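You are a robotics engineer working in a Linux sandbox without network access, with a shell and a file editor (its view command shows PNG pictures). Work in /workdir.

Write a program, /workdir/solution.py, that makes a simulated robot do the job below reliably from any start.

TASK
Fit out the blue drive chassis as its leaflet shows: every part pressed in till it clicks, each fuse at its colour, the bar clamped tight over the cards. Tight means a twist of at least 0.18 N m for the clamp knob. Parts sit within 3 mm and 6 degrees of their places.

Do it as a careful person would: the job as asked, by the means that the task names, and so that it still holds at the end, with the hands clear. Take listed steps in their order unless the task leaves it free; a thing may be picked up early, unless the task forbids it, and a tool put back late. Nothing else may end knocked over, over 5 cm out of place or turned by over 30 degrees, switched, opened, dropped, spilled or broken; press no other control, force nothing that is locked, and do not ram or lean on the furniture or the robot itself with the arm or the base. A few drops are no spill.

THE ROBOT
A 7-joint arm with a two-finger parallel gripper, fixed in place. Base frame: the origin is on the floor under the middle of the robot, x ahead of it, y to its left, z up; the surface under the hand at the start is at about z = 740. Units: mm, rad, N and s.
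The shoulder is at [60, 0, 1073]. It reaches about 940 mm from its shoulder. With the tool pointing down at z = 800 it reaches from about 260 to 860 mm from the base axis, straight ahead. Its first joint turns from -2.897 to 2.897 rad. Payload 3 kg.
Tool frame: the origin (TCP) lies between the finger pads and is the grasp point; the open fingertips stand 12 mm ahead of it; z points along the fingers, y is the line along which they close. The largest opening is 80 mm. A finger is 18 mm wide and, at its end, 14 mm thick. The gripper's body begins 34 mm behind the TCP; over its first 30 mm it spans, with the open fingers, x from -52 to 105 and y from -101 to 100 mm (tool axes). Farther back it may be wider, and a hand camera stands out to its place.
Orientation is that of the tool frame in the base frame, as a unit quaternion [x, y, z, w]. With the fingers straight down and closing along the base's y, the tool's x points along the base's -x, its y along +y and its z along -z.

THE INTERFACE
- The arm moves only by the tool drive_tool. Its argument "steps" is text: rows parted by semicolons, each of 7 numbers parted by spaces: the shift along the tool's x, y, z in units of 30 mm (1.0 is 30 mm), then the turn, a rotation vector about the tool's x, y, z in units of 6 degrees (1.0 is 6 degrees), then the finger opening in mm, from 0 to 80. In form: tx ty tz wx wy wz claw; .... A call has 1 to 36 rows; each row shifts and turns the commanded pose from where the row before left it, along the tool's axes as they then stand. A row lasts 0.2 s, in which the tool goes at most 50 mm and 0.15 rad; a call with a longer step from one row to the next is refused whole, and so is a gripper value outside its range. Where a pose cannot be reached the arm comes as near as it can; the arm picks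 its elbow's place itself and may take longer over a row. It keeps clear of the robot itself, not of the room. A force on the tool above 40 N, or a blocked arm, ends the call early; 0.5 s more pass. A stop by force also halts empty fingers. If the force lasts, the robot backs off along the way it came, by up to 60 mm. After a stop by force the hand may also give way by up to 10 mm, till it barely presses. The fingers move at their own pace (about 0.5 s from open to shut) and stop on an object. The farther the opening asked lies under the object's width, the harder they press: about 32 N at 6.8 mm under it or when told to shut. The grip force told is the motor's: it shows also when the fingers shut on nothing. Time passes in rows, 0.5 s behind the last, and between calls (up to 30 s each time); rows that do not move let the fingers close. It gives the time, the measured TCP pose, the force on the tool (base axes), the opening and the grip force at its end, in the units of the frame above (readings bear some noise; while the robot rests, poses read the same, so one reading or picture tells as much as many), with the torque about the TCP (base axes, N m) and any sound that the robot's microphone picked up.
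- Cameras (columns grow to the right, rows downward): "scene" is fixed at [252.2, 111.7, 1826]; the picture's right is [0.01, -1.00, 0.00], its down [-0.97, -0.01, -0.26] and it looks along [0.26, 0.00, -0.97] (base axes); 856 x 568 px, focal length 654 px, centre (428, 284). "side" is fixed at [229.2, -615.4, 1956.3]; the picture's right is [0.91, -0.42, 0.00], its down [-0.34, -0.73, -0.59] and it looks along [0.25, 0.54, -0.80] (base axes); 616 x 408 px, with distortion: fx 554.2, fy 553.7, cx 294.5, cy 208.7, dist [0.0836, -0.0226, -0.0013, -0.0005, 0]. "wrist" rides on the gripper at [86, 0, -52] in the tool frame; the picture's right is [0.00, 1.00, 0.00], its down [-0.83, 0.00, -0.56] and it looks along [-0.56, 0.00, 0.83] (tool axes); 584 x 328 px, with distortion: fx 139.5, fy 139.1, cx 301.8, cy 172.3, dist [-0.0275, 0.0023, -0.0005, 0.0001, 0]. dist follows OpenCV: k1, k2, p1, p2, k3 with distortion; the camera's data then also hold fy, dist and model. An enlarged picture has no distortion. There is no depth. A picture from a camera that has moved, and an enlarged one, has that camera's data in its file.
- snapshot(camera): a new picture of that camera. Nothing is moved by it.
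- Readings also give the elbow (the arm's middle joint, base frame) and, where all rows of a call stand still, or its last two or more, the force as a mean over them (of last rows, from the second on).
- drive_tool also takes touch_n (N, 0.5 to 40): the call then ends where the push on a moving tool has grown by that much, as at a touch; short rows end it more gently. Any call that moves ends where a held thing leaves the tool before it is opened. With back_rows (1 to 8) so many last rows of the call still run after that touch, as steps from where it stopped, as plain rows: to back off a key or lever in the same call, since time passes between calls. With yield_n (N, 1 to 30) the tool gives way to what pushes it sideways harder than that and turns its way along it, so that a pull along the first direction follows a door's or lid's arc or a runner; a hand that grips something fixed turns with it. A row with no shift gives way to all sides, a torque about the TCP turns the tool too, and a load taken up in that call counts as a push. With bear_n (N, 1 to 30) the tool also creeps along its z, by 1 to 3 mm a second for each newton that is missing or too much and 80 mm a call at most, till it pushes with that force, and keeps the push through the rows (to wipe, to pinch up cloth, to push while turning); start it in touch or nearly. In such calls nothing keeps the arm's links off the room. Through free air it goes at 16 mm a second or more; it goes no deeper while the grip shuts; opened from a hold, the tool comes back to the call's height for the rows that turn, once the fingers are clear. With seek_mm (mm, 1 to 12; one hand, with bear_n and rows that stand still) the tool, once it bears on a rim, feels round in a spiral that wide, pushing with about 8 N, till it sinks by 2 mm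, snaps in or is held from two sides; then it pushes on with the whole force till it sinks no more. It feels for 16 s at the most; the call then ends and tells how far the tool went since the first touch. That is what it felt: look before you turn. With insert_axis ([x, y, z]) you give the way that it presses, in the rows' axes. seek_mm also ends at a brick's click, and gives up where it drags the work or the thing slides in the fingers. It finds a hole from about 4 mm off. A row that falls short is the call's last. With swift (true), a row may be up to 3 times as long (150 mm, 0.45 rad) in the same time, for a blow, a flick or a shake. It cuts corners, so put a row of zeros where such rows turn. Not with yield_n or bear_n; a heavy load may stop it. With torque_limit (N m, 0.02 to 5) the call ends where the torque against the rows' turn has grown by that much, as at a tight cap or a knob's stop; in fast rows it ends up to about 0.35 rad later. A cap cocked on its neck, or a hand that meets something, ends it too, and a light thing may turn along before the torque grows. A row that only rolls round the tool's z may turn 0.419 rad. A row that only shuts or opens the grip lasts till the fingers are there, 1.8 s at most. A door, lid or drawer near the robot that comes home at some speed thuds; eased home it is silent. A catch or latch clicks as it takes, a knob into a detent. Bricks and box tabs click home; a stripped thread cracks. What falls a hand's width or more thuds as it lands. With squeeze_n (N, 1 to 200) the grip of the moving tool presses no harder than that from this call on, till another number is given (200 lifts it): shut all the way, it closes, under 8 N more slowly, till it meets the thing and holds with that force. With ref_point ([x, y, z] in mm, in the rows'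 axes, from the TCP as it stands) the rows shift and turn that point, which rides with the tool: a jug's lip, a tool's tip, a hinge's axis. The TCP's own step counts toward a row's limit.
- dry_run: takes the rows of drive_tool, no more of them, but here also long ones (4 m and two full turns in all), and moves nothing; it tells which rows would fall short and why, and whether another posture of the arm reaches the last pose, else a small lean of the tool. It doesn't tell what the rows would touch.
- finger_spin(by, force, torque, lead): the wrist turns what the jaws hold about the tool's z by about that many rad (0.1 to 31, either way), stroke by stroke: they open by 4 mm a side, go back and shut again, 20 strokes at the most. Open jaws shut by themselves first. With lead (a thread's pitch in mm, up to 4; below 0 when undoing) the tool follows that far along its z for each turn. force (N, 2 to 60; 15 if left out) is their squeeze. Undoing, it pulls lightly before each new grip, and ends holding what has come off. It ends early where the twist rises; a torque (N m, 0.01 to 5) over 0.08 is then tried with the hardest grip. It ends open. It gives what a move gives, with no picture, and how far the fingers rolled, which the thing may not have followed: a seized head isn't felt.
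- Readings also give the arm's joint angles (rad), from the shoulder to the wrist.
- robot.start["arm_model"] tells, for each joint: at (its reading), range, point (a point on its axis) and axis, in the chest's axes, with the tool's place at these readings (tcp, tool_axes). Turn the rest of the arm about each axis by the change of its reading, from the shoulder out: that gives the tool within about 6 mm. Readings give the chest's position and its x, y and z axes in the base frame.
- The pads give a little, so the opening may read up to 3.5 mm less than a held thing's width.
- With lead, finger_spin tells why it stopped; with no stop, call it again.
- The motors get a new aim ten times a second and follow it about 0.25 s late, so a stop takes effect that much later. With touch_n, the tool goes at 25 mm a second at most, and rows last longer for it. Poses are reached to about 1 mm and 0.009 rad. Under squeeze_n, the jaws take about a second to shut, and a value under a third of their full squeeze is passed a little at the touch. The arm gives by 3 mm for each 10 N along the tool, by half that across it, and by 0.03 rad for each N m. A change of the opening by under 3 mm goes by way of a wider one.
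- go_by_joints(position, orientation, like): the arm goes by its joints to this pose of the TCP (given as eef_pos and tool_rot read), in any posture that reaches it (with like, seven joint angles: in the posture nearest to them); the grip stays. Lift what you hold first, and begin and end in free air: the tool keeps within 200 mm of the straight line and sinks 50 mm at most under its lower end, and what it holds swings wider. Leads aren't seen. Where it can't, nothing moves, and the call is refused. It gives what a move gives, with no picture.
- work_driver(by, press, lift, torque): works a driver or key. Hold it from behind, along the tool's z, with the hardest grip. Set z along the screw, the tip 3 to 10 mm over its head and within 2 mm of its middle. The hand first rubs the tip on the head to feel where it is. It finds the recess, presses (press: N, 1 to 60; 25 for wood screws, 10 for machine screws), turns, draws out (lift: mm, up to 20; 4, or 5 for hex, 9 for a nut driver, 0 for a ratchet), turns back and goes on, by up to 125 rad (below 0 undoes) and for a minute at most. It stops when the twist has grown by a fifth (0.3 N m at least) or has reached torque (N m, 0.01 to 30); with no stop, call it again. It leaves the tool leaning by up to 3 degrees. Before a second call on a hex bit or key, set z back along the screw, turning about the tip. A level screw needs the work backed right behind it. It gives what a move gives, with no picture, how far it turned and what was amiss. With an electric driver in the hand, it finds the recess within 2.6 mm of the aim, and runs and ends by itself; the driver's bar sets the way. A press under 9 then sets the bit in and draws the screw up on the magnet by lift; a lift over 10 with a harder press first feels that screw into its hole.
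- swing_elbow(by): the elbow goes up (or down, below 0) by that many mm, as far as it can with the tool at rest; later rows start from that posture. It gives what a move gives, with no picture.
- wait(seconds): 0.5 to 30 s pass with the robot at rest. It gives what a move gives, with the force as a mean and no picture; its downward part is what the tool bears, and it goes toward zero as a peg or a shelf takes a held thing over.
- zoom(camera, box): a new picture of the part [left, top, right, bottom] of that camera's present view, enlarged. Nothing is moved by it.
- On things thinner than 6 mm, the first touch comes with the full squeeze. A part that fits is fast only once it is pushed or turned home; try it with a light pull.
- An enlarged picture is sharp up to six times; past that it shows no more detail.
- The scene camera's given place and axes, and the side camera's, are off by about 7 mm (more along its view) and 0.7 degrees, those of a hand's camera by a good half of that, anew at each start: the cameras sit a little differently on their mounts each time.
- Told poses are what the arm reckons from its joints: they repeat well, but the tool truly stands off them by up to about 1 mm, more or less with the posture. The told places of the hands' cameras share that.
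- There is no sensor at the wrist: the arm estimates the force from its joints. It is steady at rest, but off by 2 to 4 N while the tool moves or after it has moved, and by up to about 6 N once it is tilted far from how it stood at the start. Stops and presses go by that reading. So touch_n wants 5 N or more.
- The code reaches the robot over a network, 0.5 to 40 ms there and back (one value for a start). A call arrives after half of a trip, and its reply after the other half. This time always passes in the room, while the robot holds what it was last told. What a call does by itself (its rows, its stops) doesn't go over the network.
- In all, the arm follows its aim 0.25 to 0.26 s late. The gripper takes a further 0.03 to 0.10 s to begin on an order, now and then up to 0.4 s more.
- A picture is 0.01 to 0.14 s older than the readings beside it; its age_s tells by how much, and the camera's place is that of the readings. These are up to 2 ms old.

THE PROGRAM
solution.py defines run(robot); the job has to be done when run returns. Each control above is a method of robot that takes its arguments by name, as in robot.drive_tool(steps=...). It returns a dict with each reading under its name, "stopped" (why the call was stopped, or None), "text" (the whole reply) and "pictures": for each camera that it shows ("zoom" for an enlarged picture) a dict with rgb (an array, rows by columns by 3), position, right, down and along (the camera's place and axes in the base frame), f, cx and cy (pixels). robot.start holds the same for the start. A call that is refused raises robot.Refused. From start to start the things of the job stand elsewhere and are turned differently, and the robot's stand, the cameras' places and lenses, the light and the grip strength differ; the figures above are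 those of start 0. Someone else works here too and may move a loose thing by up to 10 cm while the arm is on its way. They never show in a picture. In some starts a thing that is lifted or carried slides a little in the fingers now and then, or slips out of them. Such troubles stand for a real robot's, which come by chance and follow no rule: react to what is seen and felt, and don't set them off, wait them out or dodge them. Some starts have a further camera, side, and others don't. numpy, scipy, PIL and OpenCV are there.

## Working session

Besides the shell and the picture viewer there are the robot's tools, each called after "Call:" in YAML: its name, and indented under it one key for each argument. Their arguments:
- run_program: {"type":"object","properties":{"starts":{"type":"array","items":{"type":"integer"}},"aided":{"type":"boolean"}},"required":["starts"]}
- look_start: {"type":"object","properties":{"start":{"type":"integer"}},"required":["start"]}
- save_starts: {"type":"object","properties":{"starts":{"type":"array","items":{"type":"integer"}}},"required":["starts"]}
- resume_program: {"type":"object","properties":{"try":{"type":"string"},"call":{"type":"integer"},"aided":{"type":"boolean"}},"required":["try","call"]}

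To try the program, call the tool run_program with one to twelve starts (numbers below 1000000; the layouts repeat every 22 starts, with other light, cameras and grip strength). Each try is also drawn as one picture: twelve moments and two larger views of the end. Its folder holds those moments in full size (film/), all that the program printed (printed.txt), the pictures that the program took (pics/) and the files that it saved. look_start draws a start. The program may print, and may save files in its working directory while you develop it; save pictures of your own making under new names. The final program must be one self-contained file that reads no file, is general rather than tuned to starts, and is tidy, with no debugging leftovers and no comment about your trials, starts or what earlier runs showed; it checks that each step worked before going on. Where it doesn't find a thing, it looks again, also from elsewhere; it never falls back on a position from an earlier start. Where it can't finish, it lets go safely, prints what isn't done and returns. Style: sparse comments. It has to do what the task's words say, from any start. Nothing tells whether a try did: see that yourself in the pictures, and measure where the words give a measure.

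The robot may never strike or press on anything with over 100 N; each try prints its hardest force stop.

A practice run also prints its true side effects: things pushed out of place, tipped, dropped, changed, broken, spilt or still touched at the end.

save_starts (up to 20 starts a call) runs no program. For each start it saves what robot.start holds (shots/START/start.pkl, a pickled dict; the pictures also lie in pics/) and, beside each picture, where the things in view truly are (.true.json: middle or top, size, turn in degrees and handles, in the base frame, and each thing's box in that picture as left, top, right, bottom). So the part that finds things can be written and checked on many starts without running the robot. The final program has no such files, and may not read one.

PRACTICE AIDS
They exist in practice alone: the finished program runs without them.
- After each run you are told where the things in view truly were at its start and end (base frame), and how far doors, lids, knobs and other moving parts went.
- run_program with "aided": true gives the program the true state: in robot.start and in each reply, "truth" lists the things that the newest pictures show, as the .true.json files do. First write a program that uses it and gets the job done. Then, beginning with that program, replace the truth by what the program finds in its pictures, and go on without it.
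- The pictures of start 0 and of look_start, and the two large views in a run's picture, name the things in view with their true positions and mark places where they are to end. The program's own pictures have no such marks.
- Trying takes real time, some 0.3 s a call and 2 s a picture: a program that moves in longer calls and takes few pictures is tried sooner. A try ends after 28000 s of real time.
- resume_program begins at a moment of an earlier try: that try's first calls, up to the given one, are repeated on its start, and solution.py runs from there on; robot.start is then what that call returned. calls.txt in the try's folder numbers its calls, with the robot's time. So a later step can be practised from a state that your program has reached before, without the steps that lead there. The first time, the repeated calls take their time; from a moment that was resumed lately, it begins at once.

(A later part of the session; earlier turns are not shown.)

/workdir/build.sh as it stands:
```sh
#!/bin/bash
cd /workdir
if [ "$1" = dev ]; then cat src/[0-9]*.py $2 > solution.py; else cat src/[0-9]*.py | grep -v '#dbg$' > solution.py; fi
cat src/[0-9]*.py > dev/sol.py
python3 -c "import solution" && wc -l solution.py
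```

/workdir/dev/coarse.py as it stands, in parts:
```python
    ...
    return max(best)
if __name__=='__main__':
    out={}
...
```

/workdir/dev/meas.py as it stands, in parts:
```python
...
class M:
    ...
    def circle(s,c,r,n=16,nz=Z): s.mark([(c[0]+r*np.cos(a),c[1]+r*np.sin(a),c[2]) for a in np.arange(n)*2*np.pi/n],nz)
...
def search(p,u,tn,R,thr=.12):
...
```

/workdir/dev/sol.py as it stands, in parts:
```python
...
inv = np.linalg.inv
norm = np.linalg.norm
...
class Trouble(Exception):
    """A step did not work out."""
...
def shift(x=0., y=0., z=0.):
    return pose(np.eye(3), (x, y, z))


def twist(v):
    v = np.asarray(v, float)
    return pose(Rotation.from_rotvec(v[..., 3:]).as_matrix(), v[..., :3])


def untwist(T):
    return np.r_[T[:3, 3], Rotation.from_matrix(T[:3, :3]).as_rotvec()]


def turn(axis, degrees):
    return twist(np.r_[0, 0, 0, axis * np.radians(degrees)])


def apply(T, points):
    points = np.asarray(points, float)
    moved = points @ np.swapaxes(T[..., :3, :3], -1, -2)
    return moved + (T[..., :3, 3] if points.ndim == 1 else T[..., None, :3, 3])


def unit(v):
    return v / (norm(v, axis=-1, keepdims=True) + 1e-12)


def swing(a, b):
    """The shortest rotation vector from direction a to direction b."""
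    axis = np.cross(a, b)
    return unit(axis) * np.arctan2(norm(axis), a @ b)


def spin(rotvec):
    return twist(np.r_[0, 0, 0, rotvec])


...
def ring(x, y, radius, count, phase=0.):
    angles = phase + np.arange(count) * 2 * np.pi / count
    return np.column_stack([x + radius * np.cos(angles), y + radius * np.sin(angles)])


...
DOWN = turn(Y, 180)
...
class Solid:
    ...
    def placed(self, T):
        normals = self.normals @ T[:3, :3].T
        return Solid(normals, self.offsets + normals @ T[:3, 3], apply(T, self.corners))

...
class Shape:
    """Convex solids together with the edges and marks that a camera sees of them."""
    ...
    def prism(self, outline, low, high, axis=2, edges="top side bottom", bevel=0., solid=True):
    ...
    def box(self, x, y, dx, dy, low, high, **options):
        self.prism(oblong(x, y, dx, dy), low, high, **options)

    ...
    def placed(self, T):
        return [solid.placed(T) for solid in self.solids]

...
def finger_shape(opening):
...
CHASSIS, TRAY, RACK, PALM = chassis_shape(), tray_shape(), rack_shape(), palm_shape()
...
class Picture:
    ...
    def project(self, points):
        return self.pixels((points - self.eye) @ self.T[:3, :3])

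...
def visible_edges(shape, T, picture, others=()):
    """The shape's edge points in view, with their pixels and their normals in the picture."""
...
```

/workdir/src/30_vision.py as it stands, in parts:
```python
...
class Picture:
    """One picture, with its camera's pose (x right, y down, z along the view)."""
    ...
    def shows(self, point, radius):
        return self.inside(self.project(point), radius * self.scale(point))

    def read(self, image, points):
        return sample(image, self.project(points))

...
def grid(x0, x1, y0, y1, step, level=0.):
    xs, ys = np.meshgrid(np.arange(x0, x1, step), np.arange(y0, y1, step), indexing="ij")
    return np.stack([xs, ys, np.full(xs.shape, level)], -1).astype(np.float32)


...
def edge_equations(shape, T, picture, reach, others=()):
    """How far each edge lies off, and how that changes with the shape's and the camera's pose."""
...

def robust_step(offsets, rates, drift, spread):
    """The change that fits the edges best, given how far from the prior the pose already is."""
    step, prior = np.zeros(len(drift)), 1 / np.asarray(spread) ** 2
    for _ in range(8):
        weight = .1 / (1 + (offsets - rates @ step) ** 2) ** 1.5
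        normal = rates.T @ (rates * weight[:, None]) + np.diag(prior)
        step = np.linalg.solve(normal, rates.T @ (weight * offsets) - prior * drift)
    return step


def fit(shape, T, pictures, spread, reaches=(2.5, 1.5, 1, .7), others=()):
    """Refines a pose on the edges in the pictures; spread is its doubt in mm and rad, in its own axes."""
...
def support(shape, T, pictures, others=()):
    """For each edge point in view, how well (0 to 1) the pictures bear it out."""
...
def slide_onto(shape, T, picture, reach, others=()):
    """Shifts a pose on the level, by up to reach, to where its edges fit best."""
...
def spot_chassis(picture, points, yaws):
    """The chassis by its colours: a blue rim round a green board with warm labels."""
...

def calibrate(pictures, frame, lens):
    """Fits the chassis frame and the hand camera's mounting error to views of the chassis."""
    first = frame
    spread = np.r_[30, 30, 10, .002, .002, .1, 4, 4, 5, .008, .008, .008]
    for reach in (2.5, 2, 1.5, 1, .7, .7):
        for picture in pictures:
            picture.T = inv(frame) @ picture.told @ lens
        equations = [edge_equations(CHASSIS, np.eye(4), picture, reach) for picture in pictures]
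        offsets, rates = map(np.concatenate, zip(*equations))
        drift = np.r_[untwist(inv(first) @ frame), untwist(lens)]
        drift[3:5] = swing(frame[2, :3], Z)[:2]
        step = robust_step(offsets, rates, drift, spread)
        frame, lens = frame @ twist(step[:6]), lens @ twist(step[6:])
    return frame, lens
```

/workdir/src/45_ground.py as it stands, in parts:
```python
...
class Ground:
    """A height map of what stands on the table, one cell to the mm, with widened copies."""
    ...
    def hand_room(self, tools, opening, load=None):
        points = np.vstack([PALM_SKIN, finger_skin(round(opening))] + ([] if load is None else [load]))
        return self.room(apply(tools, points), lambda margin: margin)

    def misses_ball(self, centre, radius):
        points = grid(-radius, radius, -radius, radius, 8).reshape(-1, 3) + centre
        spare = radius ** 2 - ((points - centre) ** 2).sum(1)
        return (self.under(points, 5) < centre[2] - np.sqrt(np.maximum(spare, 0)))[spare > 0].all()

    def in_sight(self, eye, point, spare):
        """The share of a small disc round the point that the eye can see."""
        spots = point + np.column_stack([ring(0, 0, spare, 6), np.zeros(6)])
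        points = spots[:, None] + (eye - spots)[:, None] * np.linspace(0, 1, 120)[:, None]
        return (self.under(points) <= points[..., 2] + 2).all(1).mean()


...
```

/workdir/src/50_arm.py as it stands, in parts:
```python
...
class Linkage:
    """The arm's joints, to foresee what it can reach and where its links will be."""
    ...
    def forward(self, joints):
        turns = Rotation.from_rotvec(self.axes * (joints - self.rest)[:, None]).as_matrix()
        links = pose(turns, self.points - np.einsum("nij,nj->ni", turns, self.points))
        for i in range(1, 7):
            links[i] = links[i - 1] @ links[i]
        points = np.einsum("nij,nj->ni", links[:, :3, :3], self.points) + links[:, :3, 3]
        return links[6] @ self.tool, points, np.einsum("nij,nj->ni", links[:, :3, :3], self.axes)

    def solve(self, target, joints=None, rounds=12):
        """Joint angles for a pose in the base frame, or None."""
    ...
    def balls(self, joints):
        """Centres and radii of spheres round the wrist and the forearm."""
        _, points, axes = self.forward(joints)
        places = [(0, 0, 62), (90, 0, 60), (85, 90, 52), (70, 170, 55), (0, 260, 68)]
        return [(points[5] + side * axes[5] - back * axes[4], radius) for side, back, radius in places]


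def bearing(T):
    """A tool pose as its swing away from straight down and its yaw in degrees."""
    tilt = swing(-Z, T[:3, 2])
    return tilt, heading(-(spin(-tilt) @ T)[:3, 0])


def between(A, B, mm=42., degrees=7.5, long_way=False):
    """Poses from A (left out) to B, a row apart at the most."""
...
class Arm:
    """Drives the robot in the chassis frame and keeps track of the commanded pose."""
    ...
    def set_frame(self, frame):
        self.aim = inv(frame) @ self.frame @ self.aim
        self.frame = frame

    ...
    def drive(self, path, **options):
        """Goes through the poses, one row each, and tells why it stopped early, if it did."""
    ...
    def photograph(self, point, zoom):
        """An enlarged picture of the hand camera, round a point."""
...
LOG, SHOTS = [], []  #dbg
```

```bash
cd /workdir && cat > src/60_cell.py <<'EOF'
# ---------------------------------------------------------------- getting about and looking

class Cell:
    """The arm in its surroundings: safe ways and good views."""

    def __init__(self, robot):
        self.arm = Arm(robot)
        self.scene = Scene()
        self.load = None

    def can_hold(self, tool, ground, joints=None):
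        """Joint angles at which the arm reaches the pose with its links clear, or None."""
        joints = self.arm.linkage.solve(self.arm.frame @ tool, joints)
        if joints is not None:
            back = inv(self.arm.frame)
            if all(ground.misses_ball(apply(back, centre), radius) for centre, radius in self.arm.linkage.balls(joints)):
                return joints
        return None

    def can_follow(self, path, ground):
        joints = self.arm.joints
        for tool in path:
            joints = self.can_hold(tool, ground, joints)
            if joints is None:
                return False
        return True

    def routes(self, start, target):
        """Ways from start to target as lists of corners, the lowest and straightest first."""
        lowest = min(start[2, 3], target[2, 3])
        for detour in (None, -40, -160):
            for level in np.arange(lowest, max(lowest + 1, 360), 20):
                a, b = (shift(z=max(0, level - T[2, 3])) @ T for T in (start, target))
                bends = [] if detour is None else [shift(min(0, detour - T[0, 3])) @ T for T in (a, b)]
                yield [a, *bends, b]

    def travel(self, target, opening=None):
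        """Rises, crosses clear of everything and comes down to the target."""
        arm, ground = self.arm, self.scene.ground()
        opening = arm.opening if opening is None else opening
        width = arm.width if self.load is not None else opening
        load = None if self.load is None else self.load.skin
        for long_way in (False, True):
            tried = 0
            for corners in self.routes(arm.aim, target):
                legs = [(a, b, long_way and abs(bearing(a)[1] - bearing(b)[1]) > 1) for a, b in zip(corners, corners[1:])]
                swept = [T for a, b, around in legs for T in between(a, b, 20, 8, around)]
                if ground.hand_room(np.array([corners[0]] + swept), width, load).min() < 12:
                    continue
                rise = between(arm.aim, corners[0]) + [corners[0]] if corners[0][2, 3] > arm.aim[2, 3] + 1 else []
                cross = [T for a, b, around in legs for T in between(a, b, long_way=around)]
                sink = [corners[-1]] + between(corners[-1], target, 30) if corners[-1][2, 3] > target[2, 3] + 1 else []
                tried += 1
                if tried % 4 == 1 and self.can_follow((rise + cross + sink)[::-2][::-1], ground):
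                    if opening != arm.opening and rise:
                        self.follow(rise[:-1])
                        rise = []
                    arm.opening = opening
                    return self.follow(rise + cross + sink)
        raise Trouble("no free way to a place")

    def follow(self, path, **options):
        stopped = self.arm.drive(path, **options)
        self.check_load()
        if stopped:
            raise Trouble(f"the arm was {stopped}")

    def check_load(self):
        pass

    def camera_pose(self, eye, rotation):
        tool = rotation.copy()
        tool[:3, 3] = eye - tool[:3, :3] @ self.arm.mount[:3, 3]
        return tool

    def viewpoints(self, point, distance, earlier, yaws):
        """Tool poses from which the hand camera sees the point, the best first."""
        ground, options = self.scene.ground(), []
        here, (_, yaw_now) = self.arm.aim[:3, 3], bearing(self.arm.aim)
        for elevation, count in ((88, 1), (72, 8), (57, 12), (44, 12)):
            for x, y in ring(0, 0, np.cos(np.radians(elevation)), count):
                back = np.array([x, y, np.sin(np.radians(elevation))])
                eye = point + distance * back
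                novelty = min([35] + [np.degrees(norm(swing(back, unit(other - point)))) for other in earlier])
                cost = 150 * (1 - ground.in_sight(eye, point, 8)) - 4 * novelty - .5 * elevation
                for yaw in yaws:
                    upright = turn(Z, yaw) @ DOWN
                    tilt = swing(upright[:3, :3] @ (-.31, 0, .95), -back)
                    tilt *= max(0, 1 - .36 / norm(tilt))
                    tool = self.camera_pose(eye, spin(tilt) @ upright)
                    effort = 60 * norm(tilt) + .1 * abs(yaw - yaw_now) + .03 * norm(tool[:3, 3] - here)
                    options.append((cost + effort, tool))
        for _, tool in sorted(options, key=lambda option: option[0]):
            if ground.hand_room(tool[None], 80)[0] >= 12 and self.can_hold(tool, ground) is not None:
                yield tool

    def look(self, point, distance=230, zoom=4, earlier=(), yaws=range(-90, 151, 30)):
        """A picture of the point, from another side than the earlier eyes."""
        for _, tool in zip(range(4), self.viewpoints(point, distance, earlier, yaws)):
            try:
                self.travel(tool, 80)
            except Trouble:
                continue
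            return self.arm.photograph(point, zoom)
        return None

    def find_chassis(self):
        """Finds the chassis and calibrates the hand camera on it."""
        arm = self.arm
        level = grid(-200, 1100, -1100, 1100, 6, 755)
        pictures = [Picture(data) for data in arm.robot.start["pictures"].values()]
        _, rough = max((spot_chassis(p, level, range(-90, 91, 5)) for p in pictures), key=lambda match: match[0])
        arm.set_frame(rough @ shift(z=-15))
        views = [((-190, 0, 330), 0, 0 * X, 2.5), ((-70, -200, 250), 90, 0 * X, 4), ((-140, -80, 230), 0, 25 * X, 4),
                 ((-210, 0, 210), 0, -25 * Y, 4), ((-140, 80, 230), 0, -25 * X, 4), ((-100, 160, 250), -70, 0 * X, 4)]
        pictures = []
        for eye, yaw, tilt, zoom in views:
            try:
                self.travel(self.camera_pose(eye, spin(np.radians(tilt)) @ turn(Z, yaw) @ DOWN), 80)
            except Trouble:
                continue
            picture = arm.photograph((-20, eye[1] / 6, 20), zoom)
            found = np.eye(4)
            if not pictures:
                score, found = spot_chassis(picture, grid(-250, 250, -300, 300, 2.5, 15), range(-12, 13))
                print("chassis", score, untwist(found))  #dbg
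                found = found @ shift(z=-15)
            found = slide_onto(CHASSIS, found, picture, 12)
            found = fit(CHASSIS, found, [picture], (5, 5, 5, .01, .01, .03), (4, 3, 2, 1.5))
            print("view", untwist(found) * (1, 1, 1, 57, 57, 57), support(CHASSIS, found, [picture]).mean())  #dbg
            picture.T = inv(found) @ picture.T
            pictures.append(picture)
            frame, arm.lens = calibrate(pictures, *merge_views(pictures, arm.frame, arm.lens))
            arm.set_frame(frame)
            print("  frame", untwist(frame) * (1, 1, 1, 57.3, 57.3, 57.3), "lens", untwist(arm.lens) * (1, 1, 1, 100, 100, 100))  #dbg
        if len(pictures) < 4 or support(CHASSIS, np.eye(4), pictures).mean() < .3:
            raise Trouble("the chassis was not found")
        return pictures


EOF
python3 - <<'EOF'
import re
p='/workdir/src/30_vision.py'; s=open(p).read()
a=s.index('def calibrate(')
s=s[:a]+'''def calibrate(pictures, frame, lens):
    """Fits the chassis frame and the hand camera's mounting error to pictures of the chassis.

    Each picture's pose has to be right within a few mm; all are then set from the result.
    """
    first = frame
    spread = np.r_[30, 30, 10, .002, .002, .1, 4, 4, 5, .008, .008, .008]
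    for reach in (2, 1.5, 1, .7, .7):
        offsets, rates = [], []
        for picture in pictures:
            offset, rate = edge_equations(CHASSIS, np.eye(4), picture, reach)
            reckoned = inv(frame) @ picture.told @ lens
            offsets.append(offset + rate[:, 6:] @ untwist(inv(reckoned) @ picture.T))
            rates.append(rate)
        drift = np.r_[untwist(inv(first) @ frame), untwist(lens)]
        drift[3:5] = swing(frame[2, :3], Z)[:2]
        step = robust_step(np.concatenate(offsets), np.concatenate(rates), drift, spread, 20 if reach == 2 else 1)
        frame, lens = frame @ twist(step[:6]), lens @ twist(step[6:])
        for picture in pictures:
            picture.T = inv(frame) @ picture.told @ lens
    return frame, lens


'''
s=s.replace('''def robust_step(offsets, rates, drift, spread):''','''def robust_step(offsets, rates, drift, spread, tolerance=1.):''')
s=s.replace('''    for _ in range(8):
        weight = .1 / (1 + (offsets - rates @ step) ** 2) ** 1.5''','''    for scale in np.r_[np.geomspace(tolerance, 1, 4), 1, 1, 1, 1]:
        weight = .1 / (1 + ((offsets - rates @ step) / scale) ** 2) ** 1.5''')
open(p,'w').write(s)
p='/workdir/src/60_cell.py'; s=open(p).read()
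s=s.replace("calibrate(pictures, *merge_views(pictures, arm.frame, arm.lens))","calibrate(pictures, arm.frame, arm.lens)")
open(p,'w').write(s)
EOF
cat > src/55_scene.py <<'EOF'
class Scene:
    def __init__(self):
        s = Shape()
        s.prism([(0, 110), (330, 170), (330, 400), (0, 400)], -240, 220, axis=1)
        s.box(230, -620, 340, 220, 0, 330)
        s.box(0, 330, 220, 260, 0, 95)
        s.box(-30, -420, 300, 500, 0, 45)
        self._g = Ground(CHASSIS.solids + s.solids)

    def ground(self):
        return self._g


EOF
cat > dev/collect.py <<'EOF'
def run(robot):
    t0=time.time()
    c = Cell(robot); arm=c.arm
    try:
        pics = c.find_chassis()
        print('t',time.time()-t0, time.process_time())
        th={}
        def note(r):
            for t in r.get('truth') or []:
                th[tuple(t['centre'])]=t
        z0=robot.zoom
        def zoom(**k):
            r=z0(**k); note(r); return r
        arm.robot=type('R',(),dict(zoom=staticmethod(zoom),drive_tool=staticmethod(robot.drive_tool),Refused=robot.Refused,start=robot.start))
        note(robot.start)
        for p in ((-210,-250),(100,-300),(-210,200),(60,300)):
            c.look(np.array([*p,0.]),400,2.3,yaws=[0])
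        print('t',time.time()-t0, time.process_time())
        close=[]
        P=[(t['name'],apply(inv(arm.frame),t['centre'])) for t in th.values()]
        P=[(n,p) for n,p in P if n!='axis card']
        P.sort(key=lambda a:a[1][1])
        for n,p in P:
            want=2 if ('knob' in n or 'bar' in n or 'card' in n) else 3
            for k in range(4):
                eyes=[]
                for q in close:
                    if q.shows(p,25) and all(norm(swing(unit(q.eye-p),unit(e-p)))>.35 for e in eyes): eyes.append(q.eye)
                if len(eyes)>=want: break
                q=c.look(p,earlier=eyes) if 'bar' not in n and 'card' not in n else c.look(p,260,3,earlier=eyes)
                if q is None: print('no view',n,p); break
                close.append(q)
        print('t',time.time()-t0, time.process_time(),len(close))
        pickle.dump(dict(frame=arm.frame,lens=arm.lens,mount=arm.mount,shots=SHOTS,truth=list(th.values())),open('state.pkl','wb'))
    except Exception: traceback.print_exc()
    open('log.txt','w').write('\n'.join(LOG))
EOF
./build.sh dev dev/collect.py
```

```text
997 solution.py
```

Call:
run_program:
  starts: [0,1]
  aided: true

```text
start 0: the program ran to its end; ended at 89 s after 80 calls; force stops 0; side effects: none; picture: runs/010_start0/film.png
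truly, at the start (base frame, mm): retaining bar middle [558.0, 133.0, 756.0], turned -96.0 degrees; main card middle [719.0, 391.0, 788.0], turned -114.0 degrees; axis card middle [743.0, 443.0, 788.0], turned -114.0 degrees; axis card middle [694.0, 333.0, 788.0], turned -114.0 degrees; axis card middle [730.0, 416.0, 788.0], turned -114.0 degrees; axis card middle [706.0, 361.0, 788.0], turned -114.0 degrees; yellow fuse middle [610.0, -140.0, 763.0], turned -90.0 degrees; green fuse middle [674.0, -254.0, 744.0], turned 109.0 degrees; orange fuse middle [610.0, -94.0, 763.0], turned -90.0 degrees; relay middle [439.0, 80.0, 758.0], turned 102.0 degrees; relay middle [826.0, -104.0, 754.0], turned 121.0 degrees; terminal block middle [845.0, -181.0, 754.0], turned 106.0 degrees; terminal block middle [502.0, 16.0, 754.0], turned 109.0 degrees; terminal block middle [485.0, -82.0, 754.0], turned 175.0 degrees; terminal block middle [527.0, -48.0, 754.0], turned 180.0 degrees; clamp knob middle [533.0, 450.0, 748.0], turned -83.0 degrees
truly, at the end (base frame, mm): retaining bar middle [558.0, 133.0, 756.0], turned -96.0 degrees; main card middle [719.0, 391.0, 788.0], turned -114.0 degrees; axis card middle [743.0, 443.0, 788.0], turned -114.0 degrees; axis card middle [694.0, 333.0, 788.0], turned -114.0 degrees; axis card middle [730.0, 416.0, 788.0], turned -114.0 degrees; axis card middle [706.0, 361.0, 788.0], turned -114.0 degrees; yellow fuse middle [610.0, -140.0, 763.0], turned -90.0 degrees; green fuse middle [674.0, -254.0, 744.0], turned 109.0 degrees; orange fuse middle [610.0, -94.0, 763.0], turned -90.0 degrees; relay middle [439.0, 80.0, 758.0], turned 102.0 degrees; relay middle [826.0, -104.0, 754.0], turned 121.0 degrees; terminal block middle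 [845.0, -181.0, 754.0], turned 106.0 degrees; terminal block middle [502.0, 16.0, 754.0], turned 109.0 degrees; terminal block middle [485.0, -82.0, 754.0], turned 175.0 degrees; terminal block middle [527.0, -48.0, 754.0], turned 180.0 degrees; clamp knob middle [533.0, 450.0, 748.0], turned -83.0 degrees
chassis 36070.30859375 [-5.    5.   15.    0.    0.   -0.05]
view [-7.27  5.34  2.64 -0.29 -0.5  -4.89] 0.7804866690465583
  frame [708.02 129.96 741.07  -0.02  -0.03   0.12] lens [-0.14  0.04  0.36  0.71  0.41  0.23]
view [-5.56 -4.24 -0.54 -0.15  0.02 -0.04] 0.815350288733994
  frame [707.81 124.41 741.74  -0.06  -0.09  -0.09] lens [-4.39 -1.09 -0.98  0.44  0.06  0.38]
view [-0.41 -0.01 -0.76 -0.06  0.12 -0.01] 0.8176458237006197
  frame [707.25 124.94 740.04  -0.13  -0.04   0.43] lens [-5.72 -0.89  0.07  0.85  0.63 -0.32]
view [ 0.08 -0.76  0.1  -0.11  0.2  -0.06] 0.8115533771124491
  frame [707.46 124.73 740.95  -0.1    0.02  -0.02] lens [-4.39 -0.31 -0.51  0.8   0.18  0.33]
view [ 0.39  0.08 -0.22  0.04  0.07 -0.02] 0.8073424496626774
  frame [707.55 124.75 740.75  -0.07   0.01  -0.06] lens [-4.29 -0.69 -0.38  0.71  0.14  0.37]
view [ 0.44 -0.36 -0.35  0.16 -0.    0.07] 0.8206397492538086
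  frame [707.63 124.61 740.68  -0.04  -0.01  -0.06] lens [-4.55 -0.79 -0.3   0.69  0.18  0.39]
t 19.544189453125 3.501847045
t 29.413151741027832 3.630140853
t 95.58397388458252 5.325728937 30

start 1: the program ran to its end; ended at 83 s after 80 calls; force stops 0; side effects: none; picture: runs/010_start1/film.png
truly, at the start (base frame, mm): retaining bar middle [596.0, -185.0, 756.0], turned -132.0 degrees; main card middle [845.0, -144.0, 788.0], turned -113.0 degrees; axis card middle [868.0, -92.0, 788.0], turned -113.0 degrees; axis card middle [820.0, -202.0, 788.0], turned -113.0 degrees; axis card middle [856.0, -119.0, 788.0], turned -113.0 degrees; axis card middle [832.0, -174.0, 788.0], turned -113.0 degrees; yellow fuse middle [518.0, -435.0, 746.0], turned 44.0 degrees; green fuse middle [393.0, -500.0, 763.0], turned -139.0 degrees; orange fuse middle [479.0, -212.0, 744.0], turned 129.0 degrees; relay middle [380.0, -340.0, 758.0], turned 122.0 degrees; relay middle [347.0, -448.0, 758.0], turned 54.0 degrees; terminal block middle [438.0, -289.0, 754.0], turned 56.0 degrees; terminal block middle [493.0, -138.0, 754.0], turned 44.0 degrees; terminal block middle [307.0, -355.0, 754.0], turned -59.0 degrees; terminal block middle [291.0, -516.0, 754.0], turned -110.0 degrees; clamp knob middle [735.0, -85.0, 748.0], turned -1.0 degrees
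truly, at the end (base frame, mm): retaining bar middle [596.0, -185.0, 756.0], turned -132.0 degrees; main card middle [845.0, -144.0, 788.0], turned -113.0 degrees; axis card middle [868.0, -92.0, 788.0], turned -113.0 degrees; axis card middle [820.0, -202.0, 788.0], turned -113.0 degrees; axis card middle [856.0, -119.0, 788.0], turned -113.0 degrees; axis card middle [832.0, -174.0, 788.0], turned -113.0 degrees; yellow fuse middle [518.0, -435.0, 746.0], turned 44.0 degrees; green fuse middle [393.0, -500.0, 763.0], turned -139.0 degrees; orange fuse middle [479.0, -212.0, 744.0], turned 129.0 degrees; relay middle [380.0, -340.0, 758.0], turned 122.0 degrees; relay middle [347.0, -448.0, 758.0], turned 54.0 degrees; terminal block middle [438.0, -289.0, 754.0], turned 56.0 degrees; terminal block middle [493.0, -138.0, 754.0], turned 44.0 degrees; terminal block middle [307.0, -355.0, 754.0], turned -59.0 degrees; terminal block middle [291.0, -516.0, 754.0], turned -110.0 degrees; clamp knob middle [735.0, -85.0, 748.0], turned -1.0 degrees
chassis 37251.109375 [  0.   -17.5   15.     0.     0.     0.02]
view [  1.04 -17.59  -1.68   0.2   -0.16   0.12] 0.807266738464619
  frame [ 657.16 -345.03  738.28    0.01   -0.01  -44.87] lens [ 0.32  0.15 -0.36  0.25 -0.25 -0.2 ]
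view [ 3.04  3.36  0.07 -0.16  0.01 -0.04] 0.8236884905674723
  frame [ 659.34 -342.62  738.47   -0.03   -0.02  -44.8 ] lens [ 3.21 -0.65 -0.65  0.05 -0.15 -0.34]
view [ 0.15  0.78 -0.57  0.01 -0.01  0.06] 0.8456687139161086
  frame [ 659.45 -342.54  739.52   -0.07    0.01  -44.83] lens [ 3.25  0.67 -1.7   0.23 -0.14 -0.22]
view [ 0.48 -0.77 -0.3  -0.04  0.12  0.  ] 0.8320892990719918
  frame [ 659.56 -342.81  740.39    0.06    0.04  -45.27] lens [ 4.43  1.26 -2.34  0.13 -0.51  0.49]
view [ 0.15  0.14 -0.45  0.08 -0.05  0.03] 0.8251054293261044
  frame [ 659.65 -342.78  740.13    0.19    0.04  -45.26] lens [ 4.1   1.28 -2.26  0.16 -0.42  0.6 ]
view [-0.55 -0.68  0.18  0.04 -0.18 -0.01] 0.8528926222136806
  frame [ 659.34 -342.47  740.11    0.09    0.01  -44.98] lens [ 3.88  0.94 -2.46  0.19 -0.27  0.07]
t 19.4165256023407 3.456737176
t 28.729440689086914 3.584948343
t 89.87705612182617 4.959783672 30
```

```bash
cd /workdir; ls runs; cat runs/010_start0/printed.txt
```

```text
003_start11
004_start11
005_start0
006_start0
007_start0
008_start0
009_start0
010_start0
010_start1
chassis 36070.30859375 [-5.    5.   15.    0.    0.   -0.05]
view [-7.27  5.34  2.64 -0.29 -0.5  -4.89] 0.7804866690465583
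  frame [708.02 129.96 741.07  -0.02  -0.03   0.12] lens [-0.14  0.04  0.36  0.71  0.41  0.23]
view [-5.56 -4.24 -0.54 -0.15  0.02 -0.04] 0.815350288733994
  frame [707.81 124.41 741.74  -0.06  -0.09  -0.09] lens [-4.39 -1.09 -0.98  0.44  0.06  0.38]
view [-0.41 -0.01 -0.76 -0.06  0.12 -0.01] 0.8176458237006197
  frame [707.25 124.94 740.04  -0.13  -0.04   0.43] lens [-5.72 -0.89  0.07  0.85  0.63 -0.32]
view [ 0.08 -0.76  0.1  -0.11  0.2  -0.06] 0.8115533771124491
  frame [707.46 124.73 740.95  -0.1    0.02  -0.02] lens [-4.39 -0.31 -0.51  0.8   0.18  0.33]
view [ 0.39  0.08 -0.22  0.04  0.07 -0.02] 0.8073424496626774
  frame [707.55 124.75 740.75  -0.07   0.01  -0.06] lens [-4.29 -0.69 -0.38  0.71  0.14  0.37]
view [ 0.44 -0.36 -0.35  0.16 -0.    0.07] 0.8206397492538086
  frame [707.63 124.61 740.68  -0.04  -0.01  -0.06] lens [-4.55 -0.79 -0.3   0.69  0.18  0.39]
t 19.544189453125 3.501847045
t 29.413151741027832 3.630140853
t 95.58397388458252 5.325728937 30
```

```bash
cd /workdir && cat > dev/tile.py <<'EOF'
import cv2,glob,sys,numpy as np
def tile(ims,cols,out):
    h=max(i.shape[0] for i in ims); w=max(i.shape[1] for i in ims); rows=-(-len(ims)//cols)
    O=np.zeros((rows*h,cols*w,3),np.uint8)
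    for k,i in enumerate(ims): r,c=divmod(k,cols); O[r*h:r*h+i.shape[0],c*w:c*w+i.shape[1]]=i
    cv2.imwrite(out,O)
if __name__=='__main__':
    run,cols,scale=sys.argv[1],int(sys.argv[2]),float(sys.argv[3])
    f=sorted(glob.glob(f'/workdir/runs/{run}/pics/*zoom.png')); ims=[]
    for i in eval('list(['+','.join(sys.argv[4:])+'])'):
        im=cv2.resize(cv2.imread(f[i]),None,fx=scale,fy=scale,interpolation=cv2.INTER_AREA); cv2.putText(im,str(i),(3,14),0,.5,(255,0,255),1); ims.append(im)
    tile(ims,cols,'/workdir/pics/a.png')
EOF
python3 dev/tile.py 010_start1 4 .75 '*range(6,26)'; sed -n '20,34p' runs/010_start1/log.txt | cut -c1-220
```

```text
45.5 [-307.05 -243.74  155.16] tilt [ 0.11 -0.18] yaw 59.8 err [-1.2   0.82  1.44] F [0.1, -0.7, -2.0] w 80.0 0.0 q [-0.131, -0.297, -0.925, 2.819, -0.454, 0.55, -0.899] 
46.9 [-197.69 -306.65  155.03] tilt [0.07 0.14] yaw 59.8 err [-0.32  0.55  1.3 ] F [-3.4, 0.5, 1.8] w 80.0 0.1 q [0.014, 0.23, -1.035, 2.435, 0.349, 0.62, -1.555] 
48.5 [-148.5  -118.32  196.32] tilt [-0.1   0.12] yaw 59.7 err [-0.2   1.4   1.68] F [-2.4, -0.8, -0.5] w 80.0 0.1 q [0.281, 0.199, -0.948, 2.299, 0.239, 0.742, -1.091] 
49.9 [-265.66 -181.04  159.01] tilt [ 0.11 -0.18] yaw 59.9 err [-0.85  1.32  1.34] F [-2.2, -1.1, -0.7] w 80.0 0.2 q [0.173, -0.194, -1.011, 2.714, -0.312, 0.552, -0.822] 
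51.1 [-156.16 -244.08  159.28] tilt [0.21 0.32] yaw 59.8 err [0.17 0.9  1.6 ] F [-4.3, 1.1, 0.6] w 80.0 0.0 q [0.084, 0.318, -0.977, 2.327, 0.429, 0.684, -1.471] 
52.9 [ 16.42 -88.28 184.51] tilt [-0.05  0.37] yaw 59.7 err [-0.05  1.12  1.78] F [-2.6, 0.1, -1.2] w 80.0 0.1 q [-0.052, 0.737, -0.749, 1.592, 0.559, 1.044, -1.22] 
54.5 [ -85.17 -119.61  147.58] tilt [-0.07 -0.04] yaw 29.8 err [-0.57  1.49  1.81] F [-1.5, -0.8, 0.2] w 80.0 0.1 q [0.194, 0.574, -0.909, 2.059, 0.634, 0.812, -0.831] 
58.6 [  14.74 -121.13  147.36] tilt [-0.09  0.07] yaw 150.1 err [0.02 1.17 1.59] F [-2.0, -0.4, -1.5] w 80.0 0.1 q [-0.302, 0.679, -0.468, 1.649, 0.37, 0.902, -2.747] 
60.6 [-262.88  -74.15  192.18] tilt [-0.03 -0.39] yaw 149.9 err [-0.57  1.41  1.63] F [-1.9, -1.3, -0.9] w 80.0 0.0 q [-0.017, -0.178, -0.525, 2.655, -0.148, 0.642, -2.248] 
61.8 [-145.83  -74.46  155.37] tilt [0.02 0.08] yaw 149.9 err [-0.76  1.1   1.79] F [-2.9, 0.1, -0.8] w 80.0 0.1 q [-0.047, 0.258, -0.529, 2.281, 0.218, 0.651, -2.569] 
65.0 [-261.03 -103.9   155.42] tilt [-0.3  -0.16] yaw 59.9 err [-1.2   1.39  1.83] F [-0.4, -0.8, -0.5] w 80.0 0.0 q [0.058, -0.086, -0.67, 2.686, -0.113, 0.525, -0.775] 
66.6 [-168.92   41.62  182.3 ] tilt [-0.35  0.16] yaw 60.0 err [-0.2   0.84  1.88] F [-2.5, -2.3, 0.2] w 80.0 0.1 q [0.232, 0.244, -0.599, 2.222, 0.199, 0.731, -0.766] 
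67.7 [-211.62  103.88  192.39] tilt [-0.31 -0.16] yaw 60.0 err [-0.48  0.84  2.08] F [-1.8, 0.3, 0.9] w 80.0 0.1 q [0.332, 0.188, -0.557, 2.253, 0.141, 0.733, -0.586] 
69.1 [-327.72   41.65  156.18] tilt [ 0.13 -0.35] yaw 59.9 err [-0.07  1.25  2.84] F [-1.5, -2.0, 0.7] w 80.0 0.0 q [0.333, -0.105, -0.557, 2.71, -0.11, 0.518, -0.386] 
70.3 [-219.42  -21.75  155.74] tilt [0.23 0.16] yaw 60.2 err [-0.25  0.48  2.4 ] F [-2.9, -0.3, -0.4] w 80.0 0.1 q [0.222, 0.108, -0.653, 2.48, 0.129, 0.581, -0.799] 
```

View /workdir/pics/a.png

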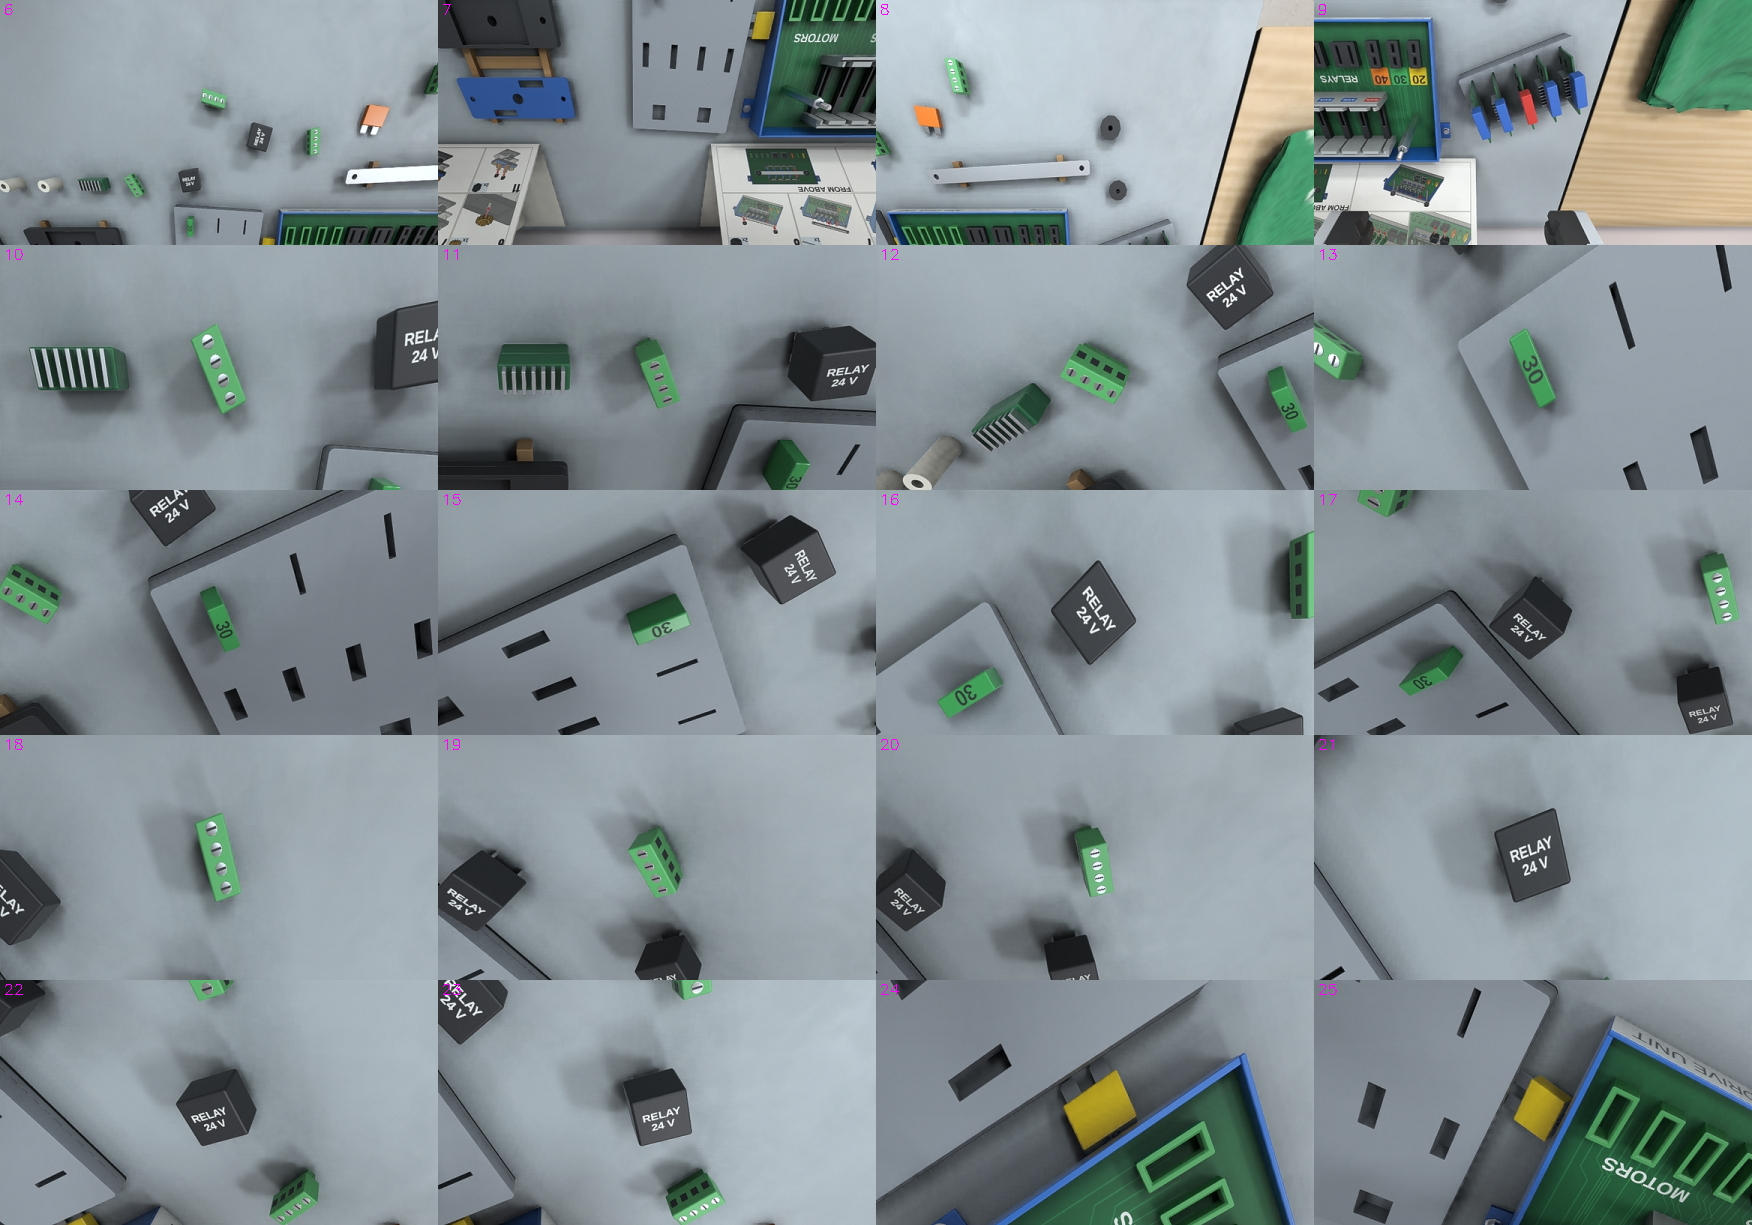

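```bash
cd /workdir/dev && cat > off.py <<'EOF'
import sol, json, glob, pickle, cv2, numpy as np, time
from sol import *
from tile import tile
def run_dir(start, prefix=''):
    return sorted(glob.glob(f'/workdir/runs/{prefix}*_start{start}'))[-1]
def load_run(d):
    st=pickle.load(open(d+'/state.pkl','rb')); P=[]
    for k,(f,(told,T,tool,w)) in enumerate(zip(sorted(glob.glob(d+'/pics/*zoom.png')),st['shots'])):
        j=json.load(open(f[:-3]+'json')); j['rgb']=cv2.imread(f)[...,::-1]; p=Picture(j)
        p.T=inv(st['frame'])@p.told@st['lens']; p.tool=p.T@inv(st['mount']@st['lens']); p.number=k
        p.hand=finger_shape(round(w)).placed(p.tool)+PALM.placed(p.tool)[:1]; P.append(p)
    return st,P
def draw(p,items,k=1.5,others=(),crop=None):
    im=cv2.resize(p.rgb[...,::-1],None,fx=k,fy=k,interpolation=cv2.INTER_CUBIC); im=(255*(im/255.)**.8).astype(np.uint8)
    for shape,T in items:
        _,u,_=visible_edges(shape,T,p,others)
        for q in u: cv2.circle(im,tuple(np.round((q+.5)*k-.5).astype(int)),1,(255,0,255),-1)
    if crop is not None:
        c=(p.project(crop[0])*k).astype(int); r=crop[1]; im=cv2.copyMakeBorder(im,r,r,r,r,0)
        c=np.clip(c,0,np.array(im.shape[1::-1])-2*r); im=im[c[1]:c[1]+2*r,c[0]:c[0]+2*r].copy()
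    return im
def tw(T): return untwist(T)*(1,1,1,57.3,57.3,57.3)
EOF
python3 - <<'EOF'
from off import *
for s in (0,1):
    st,P=load_run(run_dir(s,'010')); fr,le=st['frame'],st['lens']
    for k in range(5):
        t=time.time(); fr,le=calibrate(P[:6],fr,le); print(tw(fr),untwist(le)*(1,1,1,100,100,100),round(time.time()-t,2))
    for p in P[:6]: print('   ',tw(fit(CHASSIS,np.eye(4),[p],(1,1,1,.001,.001,.002),(1,.7,.7))))
EOF
awk '{print $1}' ../runs/010_start0/log.txt | head -0; grep -o 'err \[[^]]*\]' ../runs/010_start0/log.txt | tr '\n' ' ' | cut -c1-1500
```

```text
[707.63 124.61 740.68  -0.04  -0.01  -0.06] [-4.54 -0.79 -0.3   0.69  0.18  0.39] 0.18
[707.63 124.61 740.68  -0.04  -0.01  -0.06] [-4.54 -0.79 -0.3   0.69  0.18  0.39] 0.17
[707.63 124.61 740.68  -0.04  -0.01  -0.06] [-4.54 -0.8  -0.3   0.69  0.18  0.39] 0.17
[707.63 124.61 740.68  -0.04  -0.01  -0.06] [-4.55 -0.8  -0.29  0.69  0.18  0.39] 0.16
[707.63 124.61 740.68  -0.04  -0.01  -0.06] [-4.55 -0.8  -0.3   0.69  0.18  0.39] 0.16
    [-0.11  0.07  0.45 -0.01 -0.01  0.02]
    [ 0.01 -0.01  0.01 -0.03 -0.02  0.  ]
    [-0.13  0.25 -0.33 -0.01  0.03  0.03]
    [-0.12 -0.06  0.04  0.    0.02  0.01]
    [ 0.2  -0.05 -0.13  0.01  0.01  0.02]
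    [ 0.23 -0.32 -0.34  0.03 -0.    0.05]
[ 659.34 -342.47  740.11    0.09    0.02  -44.98] [ 3.89  0.94 -2.46  0.19 -0.28  0.07] 0.17
[ 659.34 -342.47  740.11    0.09    0.02  -44.98] [ 3.89  0.94 -2.46  0.19 -0.28  0.07] 0.16
[ 659.34 -342.47  740.11    0.09    0.01  -44.98] [ 3.88  0.93 -2.46  0.19 -0.28  0.07] 0.16
[ 659.34 -342.47  740.11    0.09    0.02  -44.98] [ 3.89  0.94 -2.46  0.19 -0.28  0.07] 0.16
[ 659.34 -342.47  740.11    0.09    0.01  -44.98] [ 3.89  0.94 -2.46  0.19 -0.28  0.07] 0.16
    [-0.14  0.2   0.41  0.01 -0.01 -0.03]
    [-0.05 -0.38  0.38 -0.04  0.   -0.05]
    [ 0.11  0.11 -0.07 -0.01  0.02  0.06]
    [ 0.19 -0.3  -0.23 -0.04  0.02  0.01]
    [-0.01  0.01 -0.32  0.02  0.03 -0.01]
    [-0.07 -0.01  0.05  0.04 -0.01 -0.01]
err [ 0.02 -0.36  0.4 ] err [ 0.64 -0.67  0.13] err [-0.31 -0.29 -0.05] err [-0.28  0.92 -0.54] err [-0.54 -0.24  0.1 ] err [-0.22 -0.6   0.33] err [-0.9  -0.88  1.09] err [-0.38 -0.39  1.06] err [ 0.26 -1.18  0.32] err [ 0.29 -0.43  0.8 ] err [-0.6   0.96  1.83] err [-0.96 -0.56  1.66] err [-0.38 -0.08  1.28] err [-0.78 -0.28  2.28] err [-1.33  0.05  1.94] err [-1.87 -0.25  1.23] err [-1.67  0.15  1.53] err [-1.02  1.27  0.98] err [-1.87  0.55  2.13] err [-1.44  0.17  1.61] err [-1.77 -0.54  1.37] err [-0.7  -0.37  1.88] err [-1.16  0.96  2.08] err [-0.32 -0.26  2.6 ] err [-0.26 -0.19  2.24] err [-0.86  0.86  1.58] err [-0.92  0.74  3.61] err [-0.16  0.71  1.94] err [-0.96  0.86  2.08] err [-1.32  0.64  2.51] err [-0.66  0.71  1.74] err [-0.16  1.46  1.88] err [-1.41  1.13  2.73] err [-0.04  1.31  2.36] err [-0.35 -0.06  3.15] err [-0.31  0.14  3.3 ] err [0.09 0.99 3.98] err [ 1.05 -0.54  2.98] err [-0.06 -0.24  3.68] err [ 0.68 -0.46  4.2 ] 
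```

```bash
cd /workdir/dev && python3 - <<'EOF'
from off import *
import re
for s in (0,1):
    L=Linkage(pickle.load(open(f'../shots/{s}/start.pkl','rb'))); out=[]
    for l in open(run_dir(s,'010')+'/log.txt'):
        q=np.array(eval(re.search(r'q (\[.*?\])',l).group(1))); T,P,A=L.forward(q)
        w=unit(P[5]-P[1]); side=unit(np.cross(Z,w)); up=np.cross(w,side); e=P[3]-P[1]
        out.append(f'{np.degrees(np.arctan2(e@side,e@up)):.0f}')
    print(' '.join(out))
EOF
```

```text
2 4 6 6 19 17 0 29 12 20 29 22 18 22 -140 43 42 35 30 38 40 34 32 23 31 22 25 23 24 27 27 26 32 20 24 13 34 41 35 32
10 11 14 14 35 33 5 35 26 32 30 26 29 37 29 22 14 4 0 -14 11 9 -9 15 27 25 16 -5 7 -3 8 6 -3 4 14 3 19 14 -172 -3
```

```bash
cd /workdir/dev && python3 - <<'EOF'
from off import *
import re
for s in (0,1):
    st=pickle.load(open(f'../shots/{s}/start.pkl','rb')); L=Linkage(st); Q=[np.array(st['joint angles'])]
    for l in open(run_dir(s,'010')+'/log.txt'): Q.append(np.array(eval(re.search(r'q (\[.*?\])',l).group(1))))
    for a,b in list(zip(Q,Q[1:]))[:22]:
        q=a.copy()
        for T in between(L.forward(a)[0],L.forward(b)[0],10,2):
            for _ in range(3):
                tool,points,axes=L.forward(q); e=np.r_[(T-tool)[:3,3]/300,untwist(T@inv(tool))[3:]]
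                J=np.vstack([np.cross(axes,tool[:3,3]-points).T/300,axes.T]); q=q+np.linalg.pinv(J)@e
        print(b,' pred-act',q-b)
    print()
EOF
```

```text
[ 0.54  0.12 -0.34  2.07  0.05  0.96  0.08]  pred-act [ 0.04  0.   -0.04 -0.    0.01  0.   -0.  ]
[ 0.32  0.27 -0.29  2.09  0.11  0.8  -1.62]  pred-act [-0.03 -0.    0.03  0.   -0.01 -0.    0.01]
[ 0.29  0.36 -0.29  2.    0.71  0.91 -0.45]  pred-act [ 0.03  0.   -0.03 -0.    0.01  0.01 -0.01]
[ 0.94  0.15 -0.71  2.48 -0.11  0.13  0.36]  pred-act [-0.08 -0.01  0.07 -0.   -0.06  0.    0.05]
[ 0.95  0.58 -0.63  1.78 -0.08  1.04  0.42]  pred-act [ 0.01  0.   -0.01  0.    0.01 -0.   -0.  ]
[ 1.01  0.45 -0.72  1.95  0.38  0.89  1.31]  pred-act [-0. -0.  0.  0. -0. -0.  0.]
[ 0.65  0.   -0.88  2.02  0.01  1.12 -0.24]  pred-act [ 0.07  0.   -0.07 -0.    0.    0.   -0.  ]
[ 0.22  0.74 -0.75  1.15  0.48  1.42 -0.46]  pred-act [-0.01 -0.01  0.02  0.   -0.01 -0.    0.01]
[ 1.18  0.3  -0.72  1.71  0.21  1.21  0.41]  pred-act [-0.02 -0.    0.02  0.   -0.01 -0.    0.01]
[ 1.02  0.56 -0.68  1.54  0.37  1.18  0.27]  pred-act [-0.01 -0.01  0.02  0.   -0.01 -0.    0.01]
[ 0.07  0.92 -0.65  1.22  0.54  1.18 -0.58]  pred-act [ 0.01  0.01 -0.02 -0.    0.02  0.01 -0.01]
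[ 0.37  0.6  -0.73  1.92  0.53  0.83 -0.65]  pred-act [-0.01 -0.    0.01  0.   -0.01 -0.    0.  ]
[ 0.04  0.64 -0.56  1.76  0.42  0.87 -1.75]  pred-act [-0.01 -0.01  0.02  0.   -0.01 -0.    0.01]
[-0.07  1.11 -0.43  0.82  0.39  1.28 -1.44]  pred-act [ 0.01  0.01 -0.03 -0.    0.03  0.01 -0.01]
[-0.08  1.31 -0.73  0.45  0.7   1.49  0.67]  pred-act [-0.01 -0.04  0.12  0.05 -0.12 -0.03  0.01]
[ 0.38  1.03 -0.91  1.31  0.81  1.19  0.99]  pred-act [-1.   -0.15 -4.8  -6.26  4.97 -0.11  0.61]
[ 0.38  1.03 -0.91  1.31  0.81  1.18  0.99]  pred-act [ 0.  0. -0. -0.  0.  0. -0.]
[ 0.65  0.67 -1.16  1.96  0.74  1.01  0.71]  pred-act [-0.01 -0.01  0.01  0.   -0.02 -0.01  0.01]
[ 1.1   0.53 -1.32  2.35  0.75  0.8   0.81]  pred-act [ 0.  0. -0. -0.  0.  0. -0.]
[ 0.74  0.77 -1.06  1.88  0.8   1.    0.89]  pred-act [-0. -0.  0.  0. -0. -0.  0.]
[ 0.37  0.93 -0.92  1.43  0.85  1.15  0.86]  pred-act [ 0.01  0.01 -0.02 -0.    0.02  0.01 -0.01]
[ 0.62  0.82 -0.86  1.77  0.85  0.75  0.37]  pred-act [-0. -0.  0.  0. -0. -0.  0.]

[ 0.24  0.26 -0.73  1.95  0.21  1.    0.2 ]  pred-act [ 0.02  0.01 -0.03 -0.    0.01  0.   -0.01]
[-0.17  0.37 -0.53  2.01  0.25  0.83 -1.63]  pred-act [-0. -0.  0.  0. -0. -0.  0.]
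[-0.18  0.48 -0.55  1.91  0.86  0.97 -0.45]  pred-act [-0. -0.  0.  0. -0. -0.  0.]
[ 0.48  0.33 -0.89  2.35  0.34  0.19  0.13]  pred-act [ 0.01  0.01 -0.01 -0.    0.02  0.   -0.02]
[ 0.36  0.83 -0.87  1.57  0.22  1.17  0.31]  pred-act [-0.01 -0.01  0.01  0.   -0.01 -0.    0.01]
[ 0.45  0.72 -0.98  1.76  0.69  1.05  1.23]  pred-act [ 0.  0. -0. -0.  0.  0. -0.]
[ 0.29  0.08 -1.23  1.99  0.08  1.12 -0.19]  pred-act [ 0.03  0.01 -0.03 -0.    0.01  0.   -0.01]
[-0.45  0.82 -0.85  1.09  0.59  1.46 -0.41]  pred-act [ 0.01  0.01 -0.02 -0.    0.02  0.01 -0.01]
[ 0.51  0.56 -0.91  1.47  0.44  1.33  0.35]  pred-act [-0.02 -0.01  0.03  0.   -0.02 -0.01  0.01]
[ 0.3   0.78 -0.83  1.27  0.57  1.32  0.27]  pred-act [-0.01 -0.01  0.01  0.   -0.01 -0.    0.  ]
[-0.33  0.69 -0.9   1.75  0.63  1.02 -0.69]  pred-act [ 0.01  0.   -0.01 -0.    0.01  0.   -0.  ]
[-0.32  0.55 -0.98  2.11  0.64  0.81 -0.91]  pred-act [-0. -0.  0.  0. -0. -0.  0.]
[ 0.02  0.58 -1.07  2.15  0.72  0.83 -0.2 ]  pred-act [-0. -0.  0.  0. -0. -0.  0.]
[-0.3   0.82 -0.95  1.56  0.71  1.15 -0.1 ]  pred-act [-0. -0.  0.  0. -0. -0.  0.]
[-0.02  0.58 -1.09  2.13  0.71  0.85 -0.24]  pred-act [-0.   -0.    0.    0.   -0.01 -0.    0.  ]
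[-0.44  0.64 -0.69  1.78  0.5   0.92 -1.61]  pred-act [ 0.02  0.01 -0.02 -0.    0.02  0.01 -0.01]
[-0.08  0.34 -0.8   2.12  0.34  0.81 -1.34]  pred-act [-0. -0.  0.  0. -0. -0.  0.]
[-0.02  0.09 -0.97  2.52  0.14  0.58 -1.37]  pred-act [-0.02 -0.    0.02  0.   -0.01 -0.    0.  ]
[ 0.1   0.01 -0.88  2.46  0.01  0.68 -1.05]  pred-act [ 0.01  0.   -0.01 -0.    0.    0.   -0.  ]
[-0.13 -0.3  -0.93  2.82 -0.45  0.55 -0.9 ]  pred-act [-0.02  0.01  0.03  0.    0.02 -0.   -0.01]
[ 0.01  0.23 -1.03  2.44  0.35  0.62 -1.55]  pred-act [-0.01 -0.    0.01  0.   -0.01 -0.    0.01]
[ 0.28  0.2  -0.95  2.3   0.24  0.74 -1.09]  pred-act [ 0.04  0.01 -0.04 -0.    0.02  0.   -0.01]
```

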